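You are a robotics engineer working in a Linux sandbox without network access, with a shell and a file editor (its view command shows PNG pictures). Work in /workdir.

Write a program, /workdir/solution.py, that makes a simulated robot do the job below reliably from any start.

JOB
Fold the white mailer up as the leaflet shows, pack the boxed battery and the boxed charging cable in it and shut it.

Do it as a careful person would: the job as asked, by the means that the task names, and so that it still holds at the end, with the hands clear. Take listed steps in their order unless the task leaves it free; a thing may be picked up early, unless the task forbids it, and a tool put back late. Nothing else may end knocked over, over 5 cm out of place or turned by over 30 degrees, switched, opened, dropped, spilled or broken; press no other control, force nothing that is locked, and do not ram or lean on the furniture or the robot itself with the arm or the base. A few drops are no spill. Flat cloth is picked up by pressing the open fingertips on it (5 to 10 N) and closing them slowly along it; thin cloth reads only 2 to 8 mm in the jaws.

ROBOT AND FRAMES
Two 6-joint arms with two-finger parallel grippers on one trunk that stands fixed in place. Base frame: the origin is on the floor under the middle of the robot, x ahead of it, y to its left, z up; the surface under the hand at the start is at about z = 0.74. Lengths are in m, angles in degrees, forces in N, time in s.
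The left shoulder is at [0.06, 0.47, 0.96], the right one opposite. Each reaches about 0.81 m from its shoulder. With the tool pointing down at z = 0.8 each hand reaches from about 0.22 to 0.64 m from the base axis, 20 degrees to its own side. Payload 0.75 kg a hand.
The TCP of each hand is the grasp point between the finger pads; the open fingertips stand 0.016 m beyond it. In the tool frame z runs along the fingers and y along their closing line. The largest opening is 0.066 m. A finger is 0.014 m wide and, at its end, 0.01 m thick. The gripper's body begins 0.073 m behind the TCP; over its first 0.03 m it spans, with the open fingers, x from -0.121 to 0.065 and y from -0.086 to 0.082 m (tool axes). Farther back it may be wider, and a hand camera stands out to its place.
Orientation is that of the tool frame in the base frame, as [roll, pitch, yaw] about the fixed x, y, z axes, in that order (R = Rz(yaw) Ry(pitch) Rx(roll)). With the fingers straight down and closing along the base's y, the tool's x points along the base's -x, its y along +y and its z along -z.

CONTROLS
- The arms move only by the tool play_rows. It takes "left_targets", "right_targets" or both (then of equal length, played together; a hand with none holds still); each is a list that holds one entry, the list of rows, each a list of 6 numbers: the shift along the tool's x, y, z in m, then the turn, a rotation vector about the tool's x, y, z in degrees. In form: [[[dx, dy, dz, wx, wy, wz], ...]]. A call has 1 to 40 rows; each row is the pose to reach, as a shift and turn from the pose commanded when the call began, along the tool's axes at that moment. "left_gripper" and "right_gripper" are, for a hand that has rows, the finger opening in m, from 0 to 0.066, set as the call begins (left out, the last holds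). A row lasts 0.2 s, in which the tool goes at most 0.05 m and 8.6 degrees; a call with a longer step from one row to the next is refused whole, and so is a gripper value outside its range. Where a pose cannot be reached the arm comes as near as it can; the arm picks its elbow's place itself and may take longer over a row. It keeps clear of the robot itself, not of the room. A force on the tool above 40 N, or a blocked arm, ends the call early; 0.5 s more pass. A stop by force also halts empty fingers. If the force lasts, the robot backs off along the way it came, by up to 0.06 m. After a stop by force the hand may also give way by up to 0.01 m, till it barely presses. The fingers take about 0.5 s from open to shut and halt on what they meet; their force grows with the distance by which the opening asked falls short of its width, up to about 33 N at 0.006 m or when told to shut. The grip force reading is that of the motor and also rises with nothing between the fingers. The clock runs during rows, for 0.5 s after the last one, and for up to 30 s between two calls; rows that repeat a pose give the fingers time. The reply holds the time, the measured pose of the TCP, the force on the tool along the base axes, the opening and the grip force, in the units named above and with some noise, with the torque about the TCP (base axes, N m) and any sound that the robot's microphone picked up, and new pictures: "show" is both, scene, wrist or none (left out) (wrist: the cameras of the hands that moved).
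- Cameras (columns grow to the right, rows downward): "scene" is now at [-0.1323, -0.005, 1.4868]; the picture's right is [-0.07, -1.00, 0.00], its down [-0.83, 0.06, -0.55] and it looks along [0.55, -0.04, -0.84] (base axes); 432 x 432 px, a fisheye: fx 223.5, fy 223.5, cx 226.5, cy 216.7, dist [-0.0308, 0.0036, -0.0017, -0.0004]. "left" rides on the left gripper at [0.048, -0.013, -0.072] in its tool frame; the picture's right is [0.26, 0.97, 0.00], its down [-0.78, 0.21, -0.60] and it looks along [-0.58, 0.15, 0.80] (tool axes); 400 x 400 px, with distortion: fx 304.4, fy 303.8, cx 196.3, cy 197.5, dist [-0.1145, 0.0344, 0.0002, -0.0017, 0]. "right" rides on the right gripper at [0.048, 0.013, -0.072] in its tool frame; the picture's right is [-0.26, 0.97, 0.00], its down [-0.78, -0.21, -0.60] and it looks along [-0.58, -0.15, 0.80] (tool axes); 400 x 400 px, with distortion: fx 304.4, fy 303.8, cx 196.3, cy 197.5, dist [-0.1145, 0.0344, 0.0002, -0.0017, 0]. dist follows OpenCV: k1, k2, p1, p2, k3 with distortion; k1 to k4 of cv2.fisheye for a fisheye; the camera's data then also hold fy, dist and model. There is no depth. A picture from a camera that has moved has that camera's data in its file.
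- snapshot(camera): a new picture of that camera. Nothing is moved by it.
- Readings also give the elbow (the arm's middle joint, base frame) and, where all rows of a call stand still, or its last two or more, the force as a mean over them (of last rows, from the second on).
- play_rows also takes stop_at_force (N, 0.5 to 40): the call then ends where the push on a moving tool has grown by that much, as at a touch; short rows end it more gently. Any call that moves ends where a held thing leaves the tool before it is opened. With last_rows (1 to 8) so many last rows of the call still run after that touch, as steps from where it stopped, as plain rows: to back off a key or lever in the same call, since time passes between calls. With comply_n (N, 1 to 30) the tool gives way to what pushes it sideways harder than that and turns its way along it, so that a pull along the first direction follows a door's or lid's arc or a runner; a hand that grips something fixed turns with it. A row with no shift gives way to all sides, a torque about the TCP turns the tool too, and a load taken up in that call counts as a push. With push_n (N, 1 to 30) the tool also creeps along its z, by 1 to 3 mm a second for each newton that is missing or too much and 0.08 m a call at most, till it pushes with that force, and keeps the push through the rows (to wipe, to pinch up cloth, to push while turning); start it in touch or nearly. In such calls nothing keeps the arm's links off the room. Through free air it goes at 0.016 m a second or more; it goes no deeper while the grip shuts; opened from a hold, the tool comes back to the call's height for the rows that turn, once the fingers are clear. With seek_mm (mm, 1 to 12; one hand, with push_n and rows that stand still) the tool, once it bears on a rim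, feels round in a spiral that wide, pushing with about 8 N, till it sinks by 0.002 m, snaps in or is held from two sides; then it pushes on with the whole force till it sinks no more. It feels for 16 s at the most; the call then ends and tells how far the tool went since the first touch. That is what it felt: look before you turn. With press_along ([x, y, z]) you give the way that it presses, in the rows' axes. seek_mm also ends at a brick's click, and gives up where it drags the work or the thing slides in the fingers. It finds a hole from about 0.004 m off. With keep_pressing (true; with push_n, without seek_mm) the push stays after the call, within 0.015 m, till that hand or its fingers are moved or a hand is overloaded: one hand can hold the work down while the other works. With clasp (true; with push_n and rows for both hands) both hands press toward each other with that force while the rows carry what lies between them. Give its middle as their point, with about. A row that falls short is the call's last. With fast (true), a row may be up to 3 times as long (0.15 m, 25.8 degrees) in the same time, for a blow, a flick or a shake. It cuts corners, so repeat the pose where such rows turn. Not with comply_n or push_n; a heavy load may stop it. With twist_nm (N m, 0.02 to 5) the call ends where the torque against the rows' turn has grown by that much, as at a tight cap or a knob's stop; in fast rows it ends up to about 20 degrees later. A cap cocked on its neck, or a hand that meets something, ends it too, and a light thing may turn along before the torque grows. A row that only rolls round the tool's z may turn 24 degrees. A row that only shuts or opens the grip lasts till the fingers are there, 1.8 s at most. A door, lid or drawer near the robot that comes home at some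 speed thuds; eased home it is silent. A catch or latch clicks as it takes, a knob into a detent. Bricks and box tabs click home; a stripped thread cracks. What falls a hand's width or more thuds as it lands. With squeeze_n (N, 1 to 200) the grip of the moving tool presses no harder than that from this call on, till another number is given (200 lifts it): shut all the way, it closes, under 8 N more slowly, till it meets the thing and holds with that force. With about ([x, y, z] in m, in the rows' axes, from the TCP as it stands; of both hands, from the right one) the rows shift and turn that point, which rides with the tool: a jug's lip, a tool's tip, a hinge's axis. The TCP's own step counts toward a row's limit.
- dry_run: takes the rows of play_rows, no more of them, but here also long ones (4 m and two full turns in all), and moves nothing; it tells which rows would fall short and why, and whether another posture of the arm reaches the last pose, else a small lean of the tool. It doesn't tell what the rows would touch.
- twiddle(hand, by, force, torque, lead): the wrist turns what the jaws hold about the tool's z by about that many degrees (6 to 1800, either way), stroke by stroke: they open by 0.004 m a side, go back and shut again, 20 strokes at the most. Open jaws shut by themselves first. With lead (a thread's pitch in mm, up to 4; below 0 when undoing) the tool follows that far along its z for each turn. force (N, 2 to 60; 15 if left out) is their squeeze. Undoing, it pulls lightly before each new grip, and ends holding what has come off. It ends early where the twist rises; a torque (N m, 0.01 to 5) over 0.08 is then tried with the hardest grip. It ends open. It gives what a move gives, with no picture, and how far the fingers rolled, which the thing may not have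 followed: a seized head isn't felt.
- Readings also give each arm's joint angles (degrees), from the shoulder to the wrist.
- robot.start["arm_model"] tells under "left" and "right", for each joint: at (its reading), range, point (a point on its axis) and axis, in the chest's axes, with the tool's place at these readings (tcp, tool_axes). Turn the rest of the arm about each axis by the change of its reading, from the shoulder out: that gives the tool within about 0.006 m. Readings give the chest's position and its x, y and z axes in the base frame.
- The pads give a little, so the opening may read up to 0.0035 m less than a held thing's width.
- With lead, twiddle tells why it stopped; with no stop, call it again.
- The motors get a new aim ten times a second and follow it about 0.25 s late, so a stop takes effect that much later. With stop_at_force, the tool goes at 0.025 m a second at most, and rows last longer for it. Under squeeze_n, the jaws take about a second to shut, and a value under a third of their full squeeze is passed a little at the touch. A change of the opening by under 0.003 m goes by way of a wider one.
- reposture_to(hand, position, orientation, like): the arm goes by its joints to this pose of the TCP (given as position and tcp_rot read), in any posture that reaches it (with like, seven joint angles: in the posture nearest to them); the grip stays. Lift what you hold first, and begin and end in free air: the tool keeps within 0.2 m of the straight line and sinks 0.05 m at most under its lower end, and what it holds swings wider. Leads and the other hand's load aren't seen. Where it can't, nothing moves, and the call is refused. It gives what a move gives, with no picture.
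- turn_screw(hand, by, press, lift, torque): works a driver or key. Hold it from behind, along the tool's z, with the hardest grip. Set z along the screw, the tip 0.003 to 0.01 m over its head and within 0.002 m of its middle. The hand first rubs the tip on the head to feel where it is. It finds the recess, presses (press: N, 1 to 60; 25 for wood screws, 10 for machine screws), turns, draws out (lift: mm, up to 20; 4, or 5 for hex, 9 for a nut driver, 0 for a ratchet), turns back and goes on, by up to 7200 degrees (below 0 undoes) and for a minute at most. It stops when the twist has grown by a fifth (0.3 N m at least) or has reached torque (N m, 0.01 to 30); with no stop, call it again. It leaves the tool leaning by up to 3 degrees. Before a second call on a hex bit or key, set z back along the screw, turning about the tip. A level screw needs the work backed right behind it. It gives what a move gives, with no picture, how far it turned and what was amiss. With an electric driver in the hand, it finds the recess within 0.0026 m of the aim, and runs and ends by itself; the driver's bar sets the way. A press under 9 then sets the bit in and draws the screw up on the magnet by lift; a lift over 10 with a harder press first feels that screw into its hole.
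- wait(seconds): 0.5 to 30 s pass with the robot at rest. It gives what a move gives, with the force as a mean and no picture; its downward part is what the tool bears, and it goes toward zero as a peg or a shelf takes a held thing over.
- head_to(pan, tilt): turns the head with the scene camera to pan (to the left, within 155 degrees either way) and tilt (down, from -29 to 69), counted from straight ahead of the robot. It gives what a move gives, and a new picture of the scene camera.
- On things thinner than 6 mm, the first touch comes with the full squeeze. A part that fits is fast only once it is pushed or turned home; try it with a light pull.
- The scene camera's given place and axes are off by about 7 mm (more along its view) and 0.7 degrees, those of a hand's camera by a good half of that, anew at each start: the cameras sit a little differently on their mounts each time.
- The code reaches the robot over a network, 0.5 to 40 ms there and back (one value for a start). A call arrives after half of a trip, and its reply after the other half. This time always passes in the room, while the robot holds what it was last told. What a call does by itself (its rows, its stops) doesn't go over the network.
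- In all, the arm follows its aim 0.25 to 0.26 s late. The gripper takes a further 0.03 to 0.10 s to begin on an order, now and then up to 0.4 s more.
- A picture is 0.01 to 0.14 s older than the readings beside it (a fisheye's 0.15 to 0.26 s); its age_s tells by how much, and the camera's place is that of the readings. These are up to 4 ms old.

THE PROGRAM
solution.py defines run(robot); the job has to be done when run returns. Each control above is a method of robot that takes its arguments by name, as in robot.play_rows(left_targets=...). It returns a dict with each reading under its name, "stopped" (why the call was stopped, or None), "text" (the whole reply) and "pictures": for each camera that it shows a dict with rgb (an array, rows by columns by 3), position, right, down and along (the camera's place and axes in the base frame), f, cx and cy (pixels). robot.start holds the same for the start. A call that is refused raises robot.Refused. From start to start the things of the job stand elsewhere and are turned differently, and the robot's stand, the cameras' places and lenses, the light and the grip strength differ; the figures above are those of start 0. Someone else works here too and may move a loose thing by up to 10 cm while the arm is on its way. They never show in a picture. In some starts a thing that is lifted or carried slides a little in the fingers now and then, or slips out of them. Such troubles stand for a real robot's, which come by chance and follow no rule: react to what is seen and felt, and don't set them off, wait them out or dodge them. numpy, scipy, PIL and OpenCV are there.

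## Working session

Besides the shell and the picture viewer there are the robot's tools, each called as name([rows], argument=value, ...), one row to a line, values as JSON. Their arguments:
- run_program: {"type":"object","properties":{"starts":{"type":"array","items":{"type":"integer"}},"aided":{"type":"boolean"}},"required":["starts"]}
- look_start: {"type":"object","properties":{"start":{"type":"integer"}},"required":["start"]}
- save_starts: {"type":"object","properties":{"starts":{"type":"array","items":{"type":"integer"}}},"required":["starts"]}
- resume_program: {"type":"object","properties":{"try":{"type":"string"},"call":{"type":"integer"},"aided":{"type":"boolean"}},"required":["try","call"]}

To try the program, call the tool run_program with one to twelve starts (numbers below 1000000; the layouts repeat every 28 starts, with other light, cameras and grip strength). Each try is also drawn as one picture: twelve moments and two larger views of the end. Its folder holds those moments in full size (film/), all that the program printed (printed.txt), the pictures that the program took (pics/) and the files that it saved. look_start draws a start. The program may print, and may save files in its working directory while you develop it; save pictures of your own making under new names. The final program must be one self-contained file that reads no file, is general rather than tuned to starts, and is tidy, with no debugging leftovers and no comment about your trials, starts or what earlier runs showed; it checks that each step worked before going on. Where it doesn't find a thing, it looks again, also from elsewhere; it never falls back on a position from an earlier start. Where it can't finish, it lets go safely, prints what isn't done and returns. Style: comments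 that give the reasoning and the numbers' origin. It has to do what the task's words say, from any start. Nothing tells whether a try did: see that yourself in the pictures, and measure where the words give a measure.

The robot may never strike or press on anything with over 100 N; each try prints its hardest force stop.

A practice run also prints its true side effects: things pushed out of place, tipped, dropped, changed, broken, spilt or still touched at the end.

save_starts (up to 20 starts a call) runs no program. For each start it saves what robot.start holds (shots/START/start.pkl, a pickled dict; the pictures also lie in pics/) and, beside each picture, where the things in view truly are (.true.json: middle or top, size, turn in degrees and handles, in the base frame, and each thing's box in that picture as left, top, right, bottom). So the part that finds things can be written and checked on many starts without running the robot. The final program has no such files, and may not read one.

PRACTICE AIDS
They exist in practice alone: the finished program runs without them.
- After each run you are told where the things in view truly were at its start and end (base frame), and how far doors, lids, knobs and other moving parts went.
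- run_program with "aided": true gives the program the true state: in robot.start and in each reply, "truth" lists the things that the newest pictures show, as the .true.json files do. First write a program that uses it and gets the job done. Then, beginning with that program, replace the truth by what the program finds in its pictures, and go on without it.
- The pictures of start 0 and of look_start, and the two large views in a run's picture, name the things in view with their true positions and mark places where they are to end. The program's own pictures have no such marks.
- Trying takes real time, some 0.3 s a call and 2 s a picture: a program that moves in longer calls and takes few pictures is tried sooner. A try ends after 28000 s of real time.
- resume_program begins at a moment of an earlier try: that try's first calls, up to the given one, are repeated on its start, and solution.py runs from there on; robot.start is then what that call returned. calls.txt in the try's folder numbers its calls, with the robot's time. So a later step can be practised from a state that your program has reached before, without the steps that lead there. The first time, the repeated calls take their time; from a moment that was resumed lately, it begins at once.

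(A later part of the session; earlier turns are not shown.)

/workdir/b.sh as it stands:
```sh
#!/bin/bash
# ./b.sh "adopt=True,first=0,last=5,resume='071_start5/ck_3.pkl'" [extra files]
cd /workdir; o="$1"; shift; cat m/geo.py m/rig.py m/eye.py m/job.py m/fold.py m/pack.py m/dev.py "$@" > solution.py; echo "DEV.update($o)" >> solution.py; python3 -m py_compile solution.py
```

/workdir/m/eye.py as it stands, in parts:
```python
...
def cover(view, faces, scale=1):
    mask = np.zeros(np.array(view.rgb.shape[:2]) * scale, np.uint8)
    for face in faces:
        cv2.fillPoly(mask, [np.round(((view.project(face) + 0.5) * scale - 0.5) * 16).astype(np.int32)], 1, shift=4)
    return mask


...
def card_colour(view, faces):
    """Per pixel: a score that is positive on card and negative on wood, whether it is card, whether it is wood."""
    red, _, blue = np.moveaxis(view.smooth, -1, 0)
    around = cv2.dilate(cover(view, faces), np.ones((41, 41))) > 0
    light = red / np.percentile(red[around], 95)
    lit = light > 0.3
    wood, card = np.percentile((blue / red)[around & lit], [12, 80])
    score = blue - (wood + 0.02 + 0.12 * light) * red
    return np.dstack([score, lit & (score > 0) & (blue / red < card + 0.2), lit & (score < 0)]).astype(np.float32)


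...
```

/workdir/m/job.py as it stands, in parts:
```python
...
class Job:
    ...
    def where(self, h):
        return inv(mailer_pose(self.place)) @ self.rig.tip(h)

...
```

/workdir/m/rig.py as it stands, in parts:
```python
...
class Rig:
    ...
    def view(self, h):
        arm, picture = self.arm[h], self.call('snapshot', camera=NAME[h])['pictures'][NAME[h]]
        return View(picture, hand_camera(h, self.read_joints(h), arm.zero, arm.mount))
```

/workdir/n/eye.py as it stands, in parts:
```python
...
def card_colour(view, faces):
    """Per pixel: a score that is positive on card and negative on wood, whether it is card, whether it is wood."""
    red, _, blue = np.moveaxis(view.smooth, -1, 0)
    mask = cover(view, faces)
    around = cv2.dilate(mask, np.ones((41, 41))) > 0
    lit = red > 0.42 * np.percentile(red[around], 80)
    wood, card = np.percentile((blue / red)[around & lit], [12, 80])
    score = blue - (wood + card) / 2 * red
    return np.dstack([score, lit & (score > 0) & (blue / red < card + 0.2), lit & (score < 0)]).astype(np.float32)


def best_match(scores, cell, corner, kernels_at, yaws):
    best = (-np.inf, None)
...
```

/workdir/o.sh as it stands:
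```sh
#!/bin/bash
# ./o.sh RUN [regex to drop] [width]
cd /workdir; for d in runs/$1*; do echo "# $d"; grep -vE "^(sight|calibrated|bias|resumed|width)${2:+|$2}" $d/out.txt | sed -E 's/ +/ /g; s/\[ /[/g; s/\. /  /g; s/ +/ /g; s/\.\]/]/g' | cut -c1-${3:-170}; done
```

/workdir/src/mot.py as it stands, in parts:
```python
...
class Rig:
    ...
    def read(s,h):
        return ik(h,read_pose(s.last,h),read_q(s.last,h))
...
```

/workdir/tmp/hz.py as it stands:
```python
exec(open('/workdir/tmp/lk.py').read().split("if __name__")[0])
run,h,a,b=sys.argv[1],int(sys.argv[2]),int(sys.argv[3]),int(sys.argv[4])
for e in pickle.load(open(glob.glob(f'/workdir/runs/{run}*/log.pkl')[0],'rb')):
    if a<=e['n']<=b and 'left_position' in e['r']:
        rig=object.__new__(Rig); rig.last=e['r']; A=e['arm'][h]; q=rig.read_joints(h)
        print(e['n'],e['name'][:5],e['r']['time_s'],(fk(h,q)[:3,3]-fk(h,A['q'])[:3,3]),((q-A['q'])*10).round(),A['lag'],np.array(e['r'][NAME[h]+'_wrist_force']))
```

View /workdir/tmp/a.png

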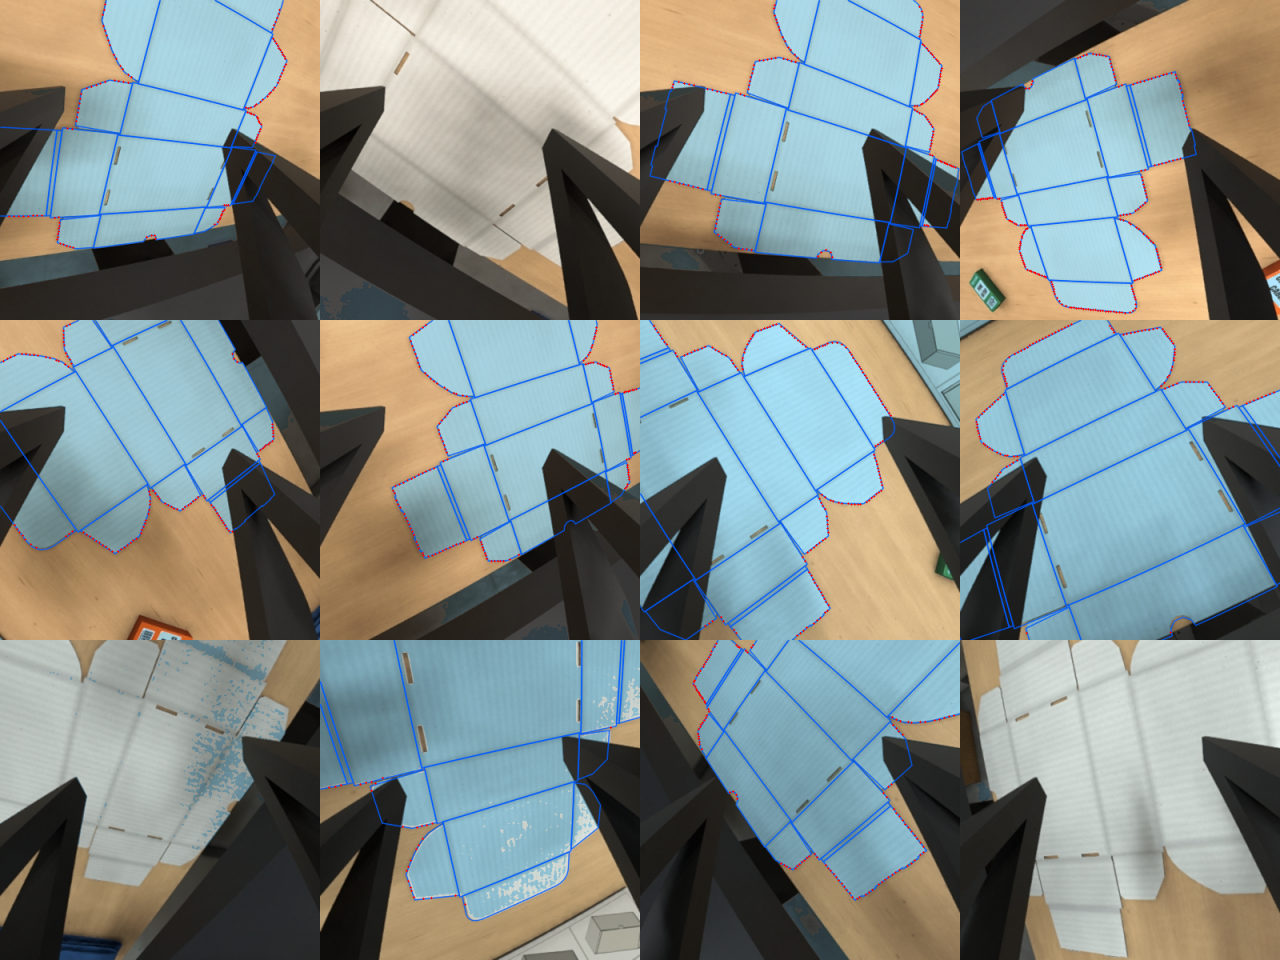

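```bash
cd /workdir; export OMP_NUM_THREADS=1; python3 - <<'E'
def sub(f,a,b,c=1):
    s=open(f).read(); assert s.count(a)>=1,(f,a); open(f,'w').write(s.replace(a,b) if c==0 else s.replace(a,b,c))
f='m/eye.py'
sub(f,"""    around = cv2.dilate(cover(view, faces), np.ones((41, 41))) > 0
    light = red / np.percentile(red[around], 95)
    lit = light > 0.3
    wood, card = np.percentile((blue / red)[around & lit], [12, 80])
""","""    mask = cover(view, faces)
    around = cv2.dilate(mask, np.ones((61, 61))) > 0
    beside = around & (mask == 0)
    if beside.sum() < 500:
        return np.zeros_like(view.smooth)
    light = red / np.percentile(red[around], 95)
    lit = light > 0.3
    wood, card = np.percentile(np.where(lit, blue / red, 1)[beside], 15), np.percentile((blue / red)[around & lit], 85)
""")
E
./b.sh ""; (python3 tmp/cal.py 075_start{0,1,11,4,6,12} ) & python3 tmp/evl.py 075 > tmp/e1.txt; wait; cat tmp/e1.txt | grep -v start12 | cut -c1-130
```

```text
075_start0 [350.8  -1.7 -65.5] 0.97/190 0.95/123 0.76/71 0.84/104 0.95/185 0.99/148 0.10/12 0.99/116 0.96/180 0.98/154 0.92/108 1.00/154
075_start1 [ 288.9 -114.5 -110. ] 0.72/124 0.89/106 0.80/173 0.92/120 0.83/94 0.99/121 0.76/104 0.82/96 0.83/83 0.93/74 0.83/59 0.67/68
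075_start11 [ 356.5   84.2 -102.3] 0.86/123 1.00/176 0.86/51 0.99/193 0.88/84 0.97/173 1.00/156 0.91/113 0.86/97 0.89/172 0.85/62 0.93/91
075_start4 [ 289.4   26.2 -112.1] 0.81/98 0.91/139 - 0.84/184 0.96/109 0.81/135 0.95/160 0.79/71 0.86/157 0.95/169 0.96/111 0.75/77
075_start6 [328.8 -19.1 -74. ] 0.76/110 0.71/61 0.73/87 0.90/104 0.78/102 0.78/49 0.90/170 0.75/110 0.76/97 0.90/161 0.89/154 0.80/95
075_start12 [294.9  66.7 -92. ] 0.82/118 0.60/40 0.88/141 0.96/198 0.84/113 0.95/143 0.99/163 0.94/126 0.90/90 0.90/98 0.98/122 0.93/111
075_start0:421 -1 share 0.82 n 92 doubt 0.8 [ 2.6 -0.5  0.8] 
075_start2:70 -1 share 0.99 n 173 doubt 0.4 [ 0.1 -2.6 -0.5] 
075_start2:77 -1 share 0.99 n 143 doubt 0.5 [ 1.  -2.5 -0.3] 
075_start2:97 -1 share 0.94 n 130 doubt 0.6 [ 0.8 -3.2 -0.1] 
075_start2:100 -1 share 0.89 n 127 doubt 0.6 [ 1.  -2.8 -0.2] 
075_start2:117 -1 share 0.92 n 130 doubt 0.6 [ 0.  -2.8 -0.3] 
075_start2:122 -1 share 0.92 n 130 doubt 0.6 [ 0.3 -3.  -0.2] 
075_start2:160 -1 share 0.89 n 144 doubt 0.5 [ 0.7 -2.6 -0.7] 
075_start2:194 -1 share 0.92 n 153 doubt 0.7 [ 1.3 -3.1 -0.1] Lo=90/49 Lt=19/7
075_start2:225 -1 share 0.86 n 114 doubt 0.5 [ 1.  -4.3 -0.3] Li=109/90
075_start2:228 -1 share 0.85 n 188 doubt 0.5 [ 0.2 -4.6 -0.1] Li=109/90
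075_start2:235 -1 share 0.83 n 111 doubt 0.6 [ 1.  -4.6 -0.3] Li=109/90
075_start2:342 1 share 0.89 n 114 doubt 0.5 [ 1.  -2.7 -0. ] Ri=108/90
075_start2:348 -1 share 0.85 n 99 doubt 0.6 [ 1.4 -4.1 -0.4] 
075_start2:369 -1 share 0.78 n 92 doubt 0.6 [ 1.4 -4.7 -0.6] 
075_start2:374 -1 share 0.77 n 92 doubt 0.6 [ 1.  -4.6 -0.6] 
075_start2:399 -1 share 0.82 n 94 doubt 0.7 [ 0.8 -4.1 -0.4] 
075_start2:432 1 share 0.90 n 116 doubt 0.7 [ 1.1 -2.7  0. ] 
075_start2:452 1 share 0.92 n 129 doubt 0.6 [ 0.7 -2.5  0.4] 
075_start3:77 -1 share 0.97 n 145 doubt 0.5 [ 2.5 -1.8  0.3] 
075_start3:148 -1 share 0.93 n 157 doubt 0.5 [ 2.6 -1.4  0. ] Rbe=-18/-7
075_start3:196 -1 share 0.89 n 136 doubt 0.8 [ 3.1 -1.9 -0. ] Lo=90/48
075_start3:230 -1 share 0.75 n 98 doubt 0.6 [ 3.2 -3.3  0.2] Li=108/90
075_start3:237 -1 share 0.86 n 122 doubt 0.5 [ 2.9 -3.   0.2] Li=108/90
075_start3:353 -1 share 0.81 n 90 doubt 0.9 [ 2.6 -3.   0.3] 
075_start3:374 -1 share 0.84 n 107 doubt 0.6 [ 3.2 -2.7  0.2] 
075_start3:379 -1 share 0.80 n 99 doubt 0.6 [ 2.7 -2.9  0.2] 
075_start3:404 -1 share 0.77 n 92 doubt 0.7 [ 2.7 -3.  -0.1] 
075_start7:236 1 share 0.77 n 112 doubt 0.6 [-3.   1.4  1.2] 
075_start7:270 1 share 0.84 n 132 doubt 0.8 [-3.   1.4  0.9] Ro=90/49
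075_start7:301 1 share 0.81 n 102 doubt 0.5 [-2.7  2.   1.1] Ri=110/90
075_start7:308 1 share 0.77 n 99 doubt 0.6 [-2.8  1.9  1.1] Ri=110/90
075_start7:311 1 share 0.77 n 99 doubt 0.6 [-2.8  2.   1.1] Ri=110/90
075_start7:333 1 share 0.80 n 102 doubt 0.5 [-2.8  2.4  1.2] Ri=110/90
-1 148 share [0.79, 0.87, 0.91] med err [1.02, 1.18, 0.47] 90% [2.77, 4.39, 0.88]
1 107 share [0.82, 0.88, 0.9] med err [0.86, 0.76, 0.45] 90% [2.8, 2.5, 0.94]
```

```bash
cd /workdir; ./o.sh 075_start13 "RESYNC" 200 | sed -n '/== 4/,$p' | grep -vE "^T [0-9]+ (peak|pass1|side peak|stroke|astride|shut)" | head -90; grep TROUBLE runs/075_start13/out.txt | head -1 | cut -c170-
```

```text
== 4 lock the left side call 124 t 281.1 real 660
T 130 pinch w1.4 off [-1.7 0 -0.5] [-1 -0 -0] front=90 back=86 Rbe=-8 Ro=0
L 136 share 0.92 n 142 doubt 0.5 moved [-0.6 -1.2 -0.4] err [-0 0.2 0.2] Lo=0/0 Lt=nan/0 Li=nan/0
call 156 ['stopped in row 7 (left hand): the force on the tool passed its limit at 42 N (the readings are from after the ']
TROUBLE 158 Failed('stopped in row 7 (left hand): the force on the tool passed its limit at 42 N (the readings are from after the stop); the commanded pose is now the measured one') ['<lambda>:1530', 
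T 159 trouble off [-0.6 -1 -0.2] Lfe=88
T 172 pinch w1.6 off [-0.5 -1 -0.5] [0 -3 -1] 
L 179 share 0.92 n 141 doubt 0.5 moved [-1.1 -1.1 -0.2] err [0.6 0.2 0.3] Lo=nan/0 Lt=nan/0 Li=nan/0
L 213 share 0.91 n 143 doubt 0.8 moved [-0.5 -1.4 -0.4] err [0.5 0.1 -0.1] Lo=nan/50 Lt=8/7 Li=14/14
call 238 ['heard: click, click']
L 244 share 0.86 n 125 doubt 0.5 moved [-1.2 0.8 0.3] err [0.1 -1.4 0.4] front=90/87 Lo=90/90 Lt=90/90 Li=nan/90
L 251 share 0.90 n 160 doubt 0.5 moved [-0 1.6 -0.4] err [-0.2 -1 0.3] front=90/86
== 5 lock the right side call 251 t 542.3 real 1402
T 257 pinch w1.3 off [-4.6 -0.3 0.3] [2 -0 1] Lt=90
L 264 share 0.87 n 123 doubt 0.5 moved [-1.9 1 -0.3] err [0.1 -0.5 0.4] Ro=0/0 Rt=nan/0 Ri=nan/0
L 298 share 0.94 n 173 doubt 0.6 moved [-0.7 2.2 0.1] err [0.1 0.1 0.4] front=90/86 Ro=nan/50 Rt=nan/7 Ri=14/15
call 315 ['stopped in row 4 (right hand): the held thing left the tool; the commanded pose is now the measured one']
call 323 ['heard: click, click']
L 329 share 0.92 n 153 doubt 0.4 moved [0.5 -1.6 -1 ] err [-0.2 0.1 0.6] front=90/86 Ro=90/90 Rt=89/90 Ri=nan/90
L 336 share 0.91 n 148 doubt 0.4 moved [0.3 -0.1 -0.6] err [-0.3 0 0.6] front=90/86
== 6 pack the battery call 336 t 713.1 real 1885
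L 339 share 0.91 n 149 doubt 0.4 moved [0.3 -0 -0.6] err [-0.4 0.1 0.6] front=90/86
I 339 battery score 0.05 None err [-153.1 352 -50 ]
I 343 battery score 0.49 share 0.96 n 162 z 0.1 err [1.9 0.5 0.1]
I 345 battery score 0.49 share 1.00 n 168 z -0.1 err [1.6 0.2 0.2]
H 351 battery w 50.9 ((1.0), ([0.1, -0.9, 2 , 0.3, -0.4, -0.2])) (([0.3, -1.5, 2.9]), 0)
L 361 share 0.90 n 148 doubt 0.4 moved [0.4 -0 -0.5] err [0.2 -0.1 0.5] front=90/85
I 361 battery score 0.36 share 0.71 n 142 z 0.4 err [1.7 1.6 0 ]
T 363 packed off [-0.2 0.1 -0.5] [1 -0 0] Rt=89 ('battery', ([45 , 6.3, 10 ]), 8) ('cable', ([-344.4, -76.2, 9 ]), 13)
== 7 pack the cable call 363 t 763.0 real 1969
L 367 share 0.89 n 126 doubt 0.5 moved [-0.3 0.1 -0.4] err [-0.3 -1.6 0.2] 
I 367 cable score 0.00 None err [-75 -503.6 75 ]
I 372 cable score 0.49 share 0.87 n 121 z -0.3 err [-2.4 -1.3 0.1]
I 374 cable score 0.48 share 0.89 n 132 z -0.5 err [-2.4 -1.1 0.2]
H 380 cable w 44.5 ((0.82), ([0.4, -1.8, 0.4, -0.7, 0.5, 0.4])) (([-1.2, -3.1, 1.5]), 1)
L 388 share 0.91 n 144 doubt 0.5 moved [0.3 1.6 -0.2] err [-0.1 -1.1 0.2] front=90/85
I 388 cable score 0.37 share 0.50 n 92 z 1.1 err [8 -10.7 0.2]
T 390 packed off [0.1 1.1 -0.2] [-0 0 0] ('battery', ([44.1, 6.7, 10 ]), 9) ('cable', ([22.9, 1.2, 27 ]), 0)
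== 8 fold the right wing call 390 t 812.1 real 2058
L 393 share 0.88 n 138 doubt 0.5 moved [0.1 1.1 -0.2] err [-0.1 -1 0.2] front=90/86 Rw=0/0
T 399 pinch w1.0 off [0.1 1 -0.2] [1 -3 1] Ri=92
L 418 share 0.86 n 129 doubt 0.6 moved [-3.6 2.1 -0.4] err [0.2 -1 0.1] front=90/86 Rw=95/95
== 9 fold the left wing call 418 t 863.3 real 2169
L 423 share 0.91 n 157 doubt 0.4 moved [-0.2 1 -0.1] err [-0.2 0.2 0.6] front=90/85 Lw=1/0
T 429 pinch w1.0 off [-0.1 -0.3 -0.4] [-3 -2 0] tuck=-0 Rw=95
L 448 share 0.89 n 142 doubt 0.6 moved [-1.8 -1.9 0.2] err [-0.1 0.4 0.4] front=90/86 Lw=94/93
== 10 bend the tuck flap call 448 t 918.9 real 2284
L 451 share 0.92 n 158 doubt 0.4 moved [0.1 -0.4 -0.4] err [-0 0.2 0.4] front=90/86 tuck=1/0
T 457 pinch w1.1 off [0.1 -0.2 -0.4] [-1 -3 1] Lw=94
T 463 tuck peak off [4.2 -0.3 -0.3] [-1 1 1] tilt 6 lid=1 tuck=96
L 471 share 0.89 n 165 doubt 0.4 moved [7.6 -2.6 -0.1] err [-0.1 -0 0.2] front=90/84 tuck=56/1
T 477 pinch w0.1 off [0.1 0 -0.2] [-2 -4 2] tuck=56
L 484 share 0.89 n 143 doubt 0.5 moved [0.1 -0 -0.2] err [-0.1 0.1 0.3] front=90/86 tuck=56/1
T 490 pinch w0.0 off [0.1 -0.1 -0.3] [-2 -4 2] 
L 497 share 0.89 n 144 doubt 0.5 moved [0.1 -0.1 -0.3] err [-0.1 -0.3 0.4] front=90/86 tuck=56/1
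T 503 pinch w0.1 off [0.1 0.3 -0.4] [-2 -4 3] 
L 510 share 0.91 n 148 doubt 0.4 moved [0.1 0.3 -0.4] err [-0.4 -0.1 0.5] front=90/86 tuck=56/1
TROUBLE 510 Failed('the fingers missed the tuck flap') ['bend_tuck:1278', 'hold_tuck:1250']
T 511 trouble off [0.4 0.1 -0.5] 
L 519 share 0.92 n 150 doubt 0.4 moved [0.4 0.1 -0.5] err [-0.3 0.5 0.4] front=90/85 tuck=56/1
T 525 pinch w0.2 off [0.3 -0.5 -0.4] [1 2 2] 
L 532 share 0.88 n 143 doubt 0.5 moved [0.3 -0.5 -0.4] err [-0.4 -0.3 0.4] front=90/86 tuck=56/1
T 538 pinch w0.1 off [0.4 0.3 -0.4] [2 3 1] 
L 545 share 0.90 n 147 doubt 0.5 moved [0.3 0.3 -0.4] err [-0 -0.1 0.5] front=90/85 tuck=56/1
T 551 pinch w0.0 off [0 0.1 -0.5] [2 3 1] 
L 558 share 0.90 n 145 doubt 0.5 moved [0 0.1 -0.5] err [-0.3 0.2 0.4] front=90/86 tuck=56/1
TROUBLE 558 Failed('the fingers missed the tuck flap') ['bend_tuck:1278', 'hold_tuck:1250']
T 559 trouble off [0.3 -0.2 -0.4] 
L 567 share 0.90 n 145 doubt 0.5 moved [0.3 -0.2 -0.4] err [-0.3 0.3 0.6] front=90/86 tuck=56/1
T 573 pinch w0.0 off [0.3 -0.3 -0.6] [-2 -3 0] 
L 580 share 0.90 n 145 doubt 0.5 moved [0.4 -0.3 -0.6] err [-0.3 0 0.4] front=90/86 tuck=56/1
T 586 pinch w0.0 off [0.3 -0 -0.4] [-2 -3 1] 
L 593 share 0.91 n 146 doubt 0.4 moved [0.3 -0 -0.4] err [-0.3 0.2 0.5] front=90/85 tuck=56/1
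T 599 pinch w0.1 off [0.3 -0.2 -0.5] [-2 -4 1] 
L 606 share 0.89 n 143 doubt 0.5 moved [0.3 -0.2 -0.5] err [-0.5 -0 0.5] front=90/86 tuck=56/1
TROUBLE 606 Failed('the fingers missed the tuck flap') ['bend_tuck:1278', 'hold_tuck:1250']
T 607 trouble off [0.5 0 -0.5] 
FAIL Failed('gave up') []
asured one') ['<lambda>:1530', 'fold_side:1232', 'raise_side:1162', 'catch_edge:1004', 'move:799', 'move:391', 'play:374']
```

```bash
cd /workdir; export OMP_NUM_THREADS=1; grep -hE "^L .*tuck=" runs/075_start{0,2,3,4,10}/out.txt | cut -c1-150; sed -n 1000,1005p solution.py >/dev/null; python3 tmp/lk2.py 075_start13:470,483 075_start0:474,477,494 075_start13:447
```

```text
L 455 share 0.85 n 106 doubt 0.8 moved [-1.9 -0.9  0.1] err [1.7 0.7 0.1] tuck=1/0
L 475 share 0.95 n 154 doubt 0.6 moved [ 3.6  1.  -0.3] err [1.2 0.8 0.4] tuck=56/55
L 478 share 0.93 n 128 doubt 0.7 moved [-1.2 -0.8 -0.4] err [1.5 0.9 0.3] lid=1/0 tuck=56/52
L 495 share 0.97 n 97 doubt 0.7 moved [ 1.1 -3.6 -0.9] err [1.5 0.3 0.4] lid=94/94 tuck=85/86
L 433 share 0.91 n 118 doubt 0.7 moved [-0.9  2.4 -0.1] err [ 1.1 -2.7 -0. ] tuck=1/0
L 453 share 0.92 n 129 doubt 0.6 moved [1.6 1.6 0. ] err [ 0.7 -2.5  0.4] tuck=56/53
L 456 share 0.93 n 133 doubt 0.6 moved [-0.7  2.5 -0.4] err [ 0.4 -2.3  0.3] lid=0/0 tuck=56/53
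L 473 share 0.95 n 112 doubt 0.6 moved [-0.1 -4.6 -0.5] err [ 1.3 -2.2 -0.1] front=90/86 lid=93/94 tuck=86/86
L 438 share 0.92 n 122 doubt 0.5 moved [-1.8  0.8  0.1] err [ 1.9 -0.6 -0.1] tuck=1/0
L 458 share 0.88 n 158 doubt 0.4 moved [ 5.4  0.1 -0.5] err [ 2.3 -0.8  0.2] tuck=55/54
L 461 share 0.93 n 130 doubt 0.5 moved [-2.3  0.7 -0.2] err [ 2.1 -0.8  0.5] lid=1/0 tuck=55/54
L 478 share 0.98 n 118 doubt 0.4 moved [ 0.1 -2.3 -0.5] err [ 2.5 -0.5  0.2] lid=94/94 tuck=85/86
L 425 share 0.92 n 141 doubt 0.6 moved [-0.9  1.6  0.4] err [ 0.6 -1.6 -0.2] front=90/86 tuck=1/0
L 445 share 0.96 n 198 doubt 0.5 moved [1.7 0.2 0.4] err [ 0.8 -1.4 -0.4] front=90/85 tuck=56/55
L 448 share 0.97 n 194 doubt 0.5 moved [-0.8  1.4  0.4] err [ 1.  -1.4 -0.3] front=90/85 lid=0/0 tuck=56/55
L 465 share 0.96 n 136 doubt 0.5 moved [ 0.9 -2.9  0.3] err [ 0.6 -1.2 -0.6] front=90/85 lid=94/94 tuck=85/86
L 480 share 0.90 n 103 doubt 0.8 moved [-0.6 -0.1 -0.8] err [ 0.3 -0.2  0.9] tuck=1/0
L 500 share 0.89 n 113 doubt 0.7 moved [ 2.  -0.9 -0.7] err [0.5 0.1 1.1] tuck=56/52
L 503 share 0.93 n 115 doubt 0.7 moved [-0.5 -0.1 -1.1] err [0.4 0.4 1.3] lid=2/0 tuck=56/52
L 520 share 0.93 n 100 doubt 0.7 moved [ 3.2 -7.8 -0.8] err [ 1.2 -0.3  0.9] lid=95/94 tuck=84/86
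075_start13 470 0.89 front=84 back=86 tuck=1 Lfe=90 Lbe=90 Lw=94 Lo=90 Lt=90 Li=90 Rfe=90 Rbe=90 Rw=94 Ro=90 Rt=90 Ri=90
075_start13 483 0.89 front=86 back=86 tuck=1 Lfe=90 Lbe=90 Lw=94 Lo=90 Lt=90 Li=90 Rfe=90 Rbe=90 Rw=94 Ro=90 Rt=90 Ri=90
075_start0: 474 0.96 front=89 back=87 tuck=55 Lfe=90 Lbe=90 Lw=96 Lo=90 Lt=90 Li=90 Rfe=90 Rbe=90 Rw=94 Ro=90 Rt=90 Ri=90
075_start0: 477 0.93 front=89 back=87 tuck=52 Lfe=90 Lbe=90 Lw=96 Lo=90 Lt=90 Li=90 Rfe=90 Rbe=90 Rw=94 Ro=90 Rt=90 Ri=90
075_start0: 494 0.95 front=89 back=86 lid=94 tuck=86 Lfe=90 Lbe=90 Lw=96 Lo=90 Lt=90 Li=90 Rfe=90 Rbe=90 Rw=94 Ro=90 Rt=90 Ri=90
075_start13 447 0.9 front=86 back=85 Lfe=90 Lbe=90 Lw=94 Lo=90 Lt=90 Li=90 Rfe=90 Rbe=90 Rw=94 Ro=90 Rt=90 Ri=90
```

View /workdir/tmp/a.png

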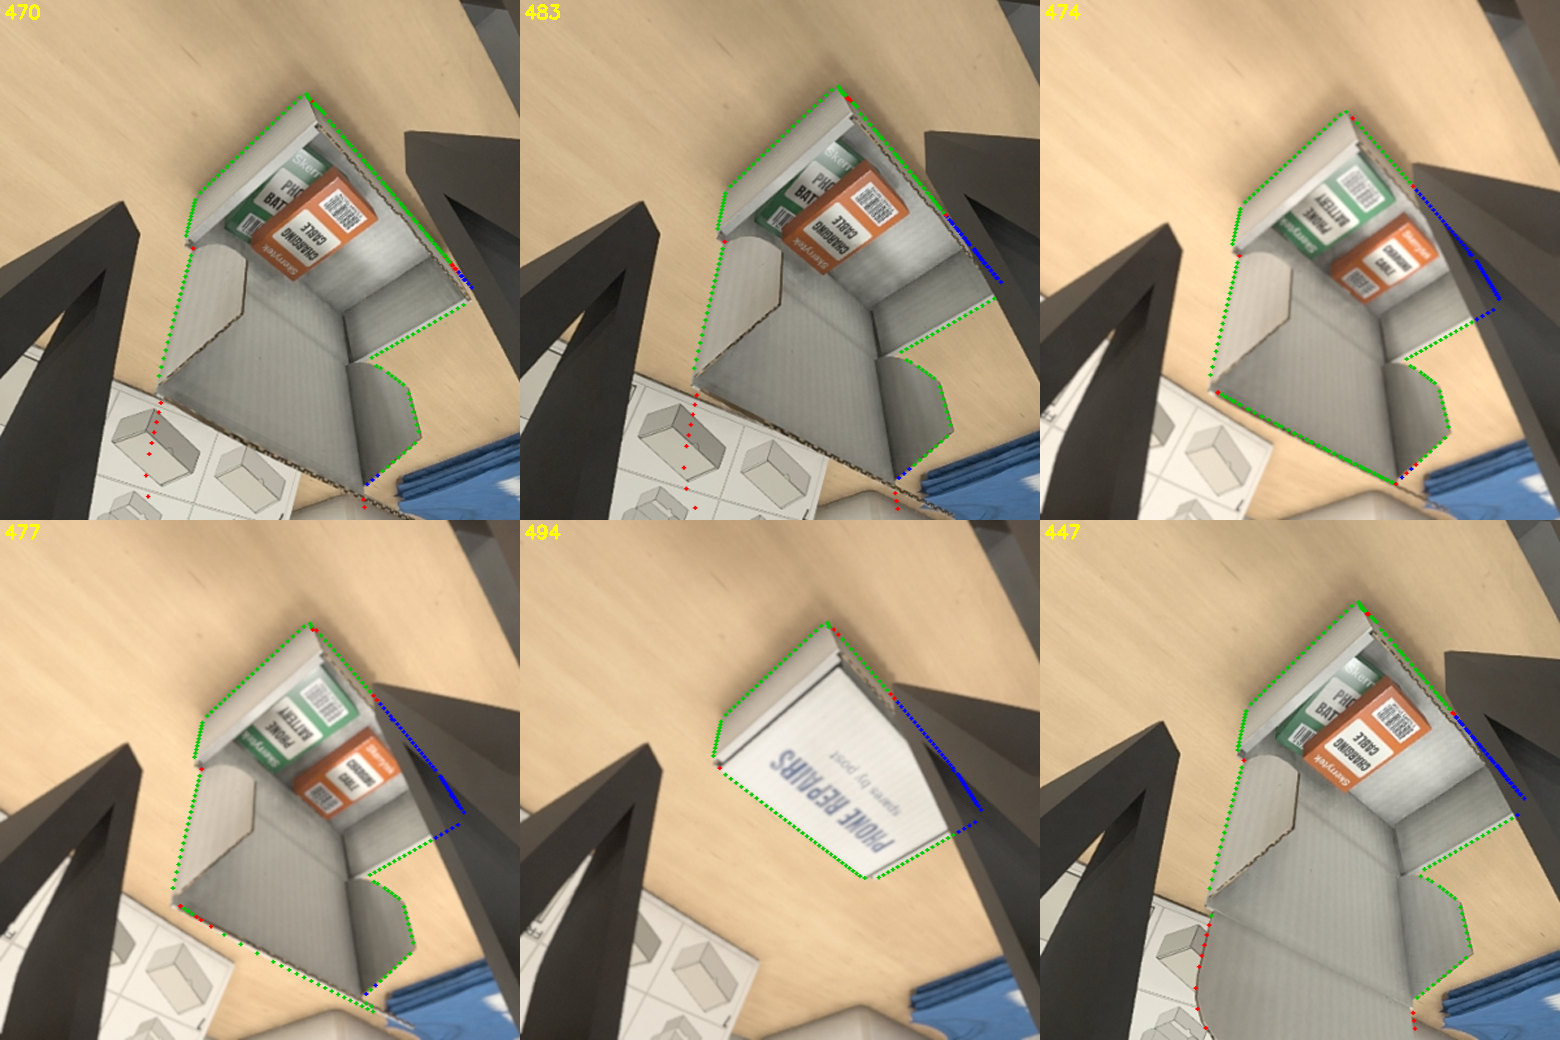

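```bash
cd /workdir; export OMP_NUM_THREADS=1; sed -i "s#glob.glob(f'/workdir/runs/{run}\*/log.pkl')\[0\]#f'/workdir/runs/{run}/log.pkl'#" tmp/hz.py; ls runs/075_start13; python3 tmp/hz.py 075_start13 -1 153 157; grep -h "pass1" runs/075*/out.txt | sed -E 's/ +/ /g; s/off \[[^]]*\]//' | cut -d' ' -f4- | sort | cut -c1-90 | awk '{printf "%s | ", $0; if (NR%2==0) print ""}'
```

```text
calls.txt
ck_1.pkl
ck_1.txt
ck_10.pkl
ck_10.txt
ck_2.pkl
ck_2.txt
ck_3.pkl
ck_3.txt
ck_4.pkl
ck_4.txt
ck_5.pkl
ck_5.txt
ck_6.pkl
ck_6.txt
ck_7.pkl
ck_7.txt
ck_8.pkl
ck_8.txt
ck_9.pkl
ck_9.txt
film
film.png
log.pkl
looks.pkl
out.txt
pics
printed.txt
solution.py
153 play_ 340.6 [-0.1  0.1 -0.6] [-0.  1. -1. -4.  1.  4.] [-1. -1.  1. -1.  1.  1.] [  8.9  -8.6 -10.5]
154 play_ 344.4 [-1.1  0.6  0. ] [-0. -2.  3.  2. -2. -1.] [ 1.  1. -1. -1.  1.  1.] [-7.7 12.1  3.9]
155 play_ 345.9 [-0.9  0.7  3.8] [ 2. -5. -0. -0. 10.  2.] [ 1.  1. -1. -1. -1.  1.] [-12.3  13.4  19.1]
156 play_ 348.0 [-1.1 17.6  2.4] [-14.  -8.  12.  -2.  18. -12.] [ 1.  1. -1.  1.  1.  1.] [0.1 0.8 0.2]
157 repos 348.8 [0.  9.  1.6] [-8. -8. 13. -4. -2. -2.] [ 1.  1. -1.  1.  1.  1.] [-2.6  3.1  9.3]
('back ear', -1) sink 0.7  [-6. 1. 1.] front=87 Lbe=36 Rfe=-10 | ('back ear', -1) sink 0.9  [-5. 2. 3.] front=87 Lfe=-10 Lbe=39 Rfe=-10 | 
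('back ear', -1) sink 0.9  [-7. 1. -1.] front=88 Lbe=34 Rfe=-12 | ('back ear', -1) sink 1.2  [-6. 1. 0.] front=87 Lbe=36 Rfe=-10 | 
('back ear', -1) sink 1.5  [-5. 3. 4.] front=86 Lbe=40 Rfe=-9 | ('back ear', -1) sink 1.5  [-6. 2. 1.] front=86 Lbe=37 Rfe=-8 | 
('back ear', -1) sink 1.6  [-8. 2. -0.] front=86 Lbe=34 Rfe=-8 | ('back ear', -1) sink 1.8  [-6. 1. 2.] front=87 Lbe=37 Rfe=-11 | 
('back ear', -1) sink 2.3  [-6. 2. 2.] front=86 Lbe=38 Rfe=-9 | ('back ear', -1) sink 2.7  [-6. 2. 1.] front=87 Lbe=36 Rfe=-9 | 
('inner', -1) sink 0.4  [-6. 0. -0.] Lt=15 Li=21 | ('inner', -1) sink 0.8  [-5. 1. 1.] Lt=15 Li=20 | 
('inner', -1) sink 1.0  [-7. 1. -0.] Lt=14 Li=20 | ('inner', -1) sink 1.1  [-6. 1. -0.] Lt=15 Li=20 | 
('inner', -1) sink 1.2  [-0. -0. 0.]  | ('inner', -1) sink 1.2  [-6. 0. -1.] Lt=14 Li=20 | 
('inner', -1) sink 1.3  [-1. 0. 0.]  | ('inner', -1) sink 1.5  [-5. 0. 1.] Lt=15 Li=20 | 
('inner', -1) sink 1.7  [-6. 1. 0.] Lt=14 Li=21 | ('inner', -1) sink 2.1  [-6. 1. -0.] Lt=15 Li=20 | 
('inner', 1) sink 0.4  [ 7. 1. -0.] Rt=14 Ri=21 | ('inner', 1) sink 0.4  [6. 0. 1.] Rt=15 Ri=23 | 
('inner', 1) sink 0.5  [6. 2. 0.] Rt=14 Ri=21 | ('inner', 1) sink 0.8  [ 1. 0. -0.] Ri=0 | 
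('inner', 1) sink 0.8  [ 7. 1. -1.] Rt=14 Ri=19 | ('inner', 1) sink 0.8  [6. 1. 0.] Rt=14 Ri=22 | 
('inner', 1) sink 1.2  [ 6. 1. -0.] Rt=14 Ri=20 | ('inner', 1) sink 1.2  [ 7. 2. -0.] Rt=15 Ri=21 | 
('inner', 1) sink 1.3  [5. 1. 0.] Rt=16 Ri=19 | ('inner', 1) sink 1.7  [6. 2. 1.] Rt=15 Ri=21 | 
('inner', 1) sink 2.2  [ 5. 2. -0.] Rt=14 Ri=21 | front sink 0.5  [ 0. -7. -1.] front=36 | 
front sink 0.8  [-1. -8. -3.] front=34 | front sink 1.5  [ 0. -7. -1.] front=35 | 
front sink 1.5  [ 1. -8. -1.] front=36 | front sink 1.9  [ 0. -8. -1.] front=36 | 
front sink 2.0  [ 1. -9. -2.] front=35 | front sink 2.5  [ 1. -7. -1.] front=36 | 
front sink 3.0  [ 1. -8. -1.] front=36 | front sink 3.2  [-0. -9. -2.] front=35 | 
front sink 3.8  [ 1. -7. -0.] front=37 | 
```

```bash
cd /workdir; ls m m/tmp 2>/dev/null; wc -l m/*.py; cat m/b.sh m/o.sh
```

```text
m:
dev.py
eye.py
fold.py
geo.py
job.py
pack.py
rig.py
  117 m/dev.py
  346 m/eye.py
  399 m/fold.py
  247 m/geo.py
  148 m/job.py
  212 m/pack.py
  184 m/rig.py
 1653 totalcat: m/b.sh: No such file or directory
cat: m/o.sh: No such file or directory
```

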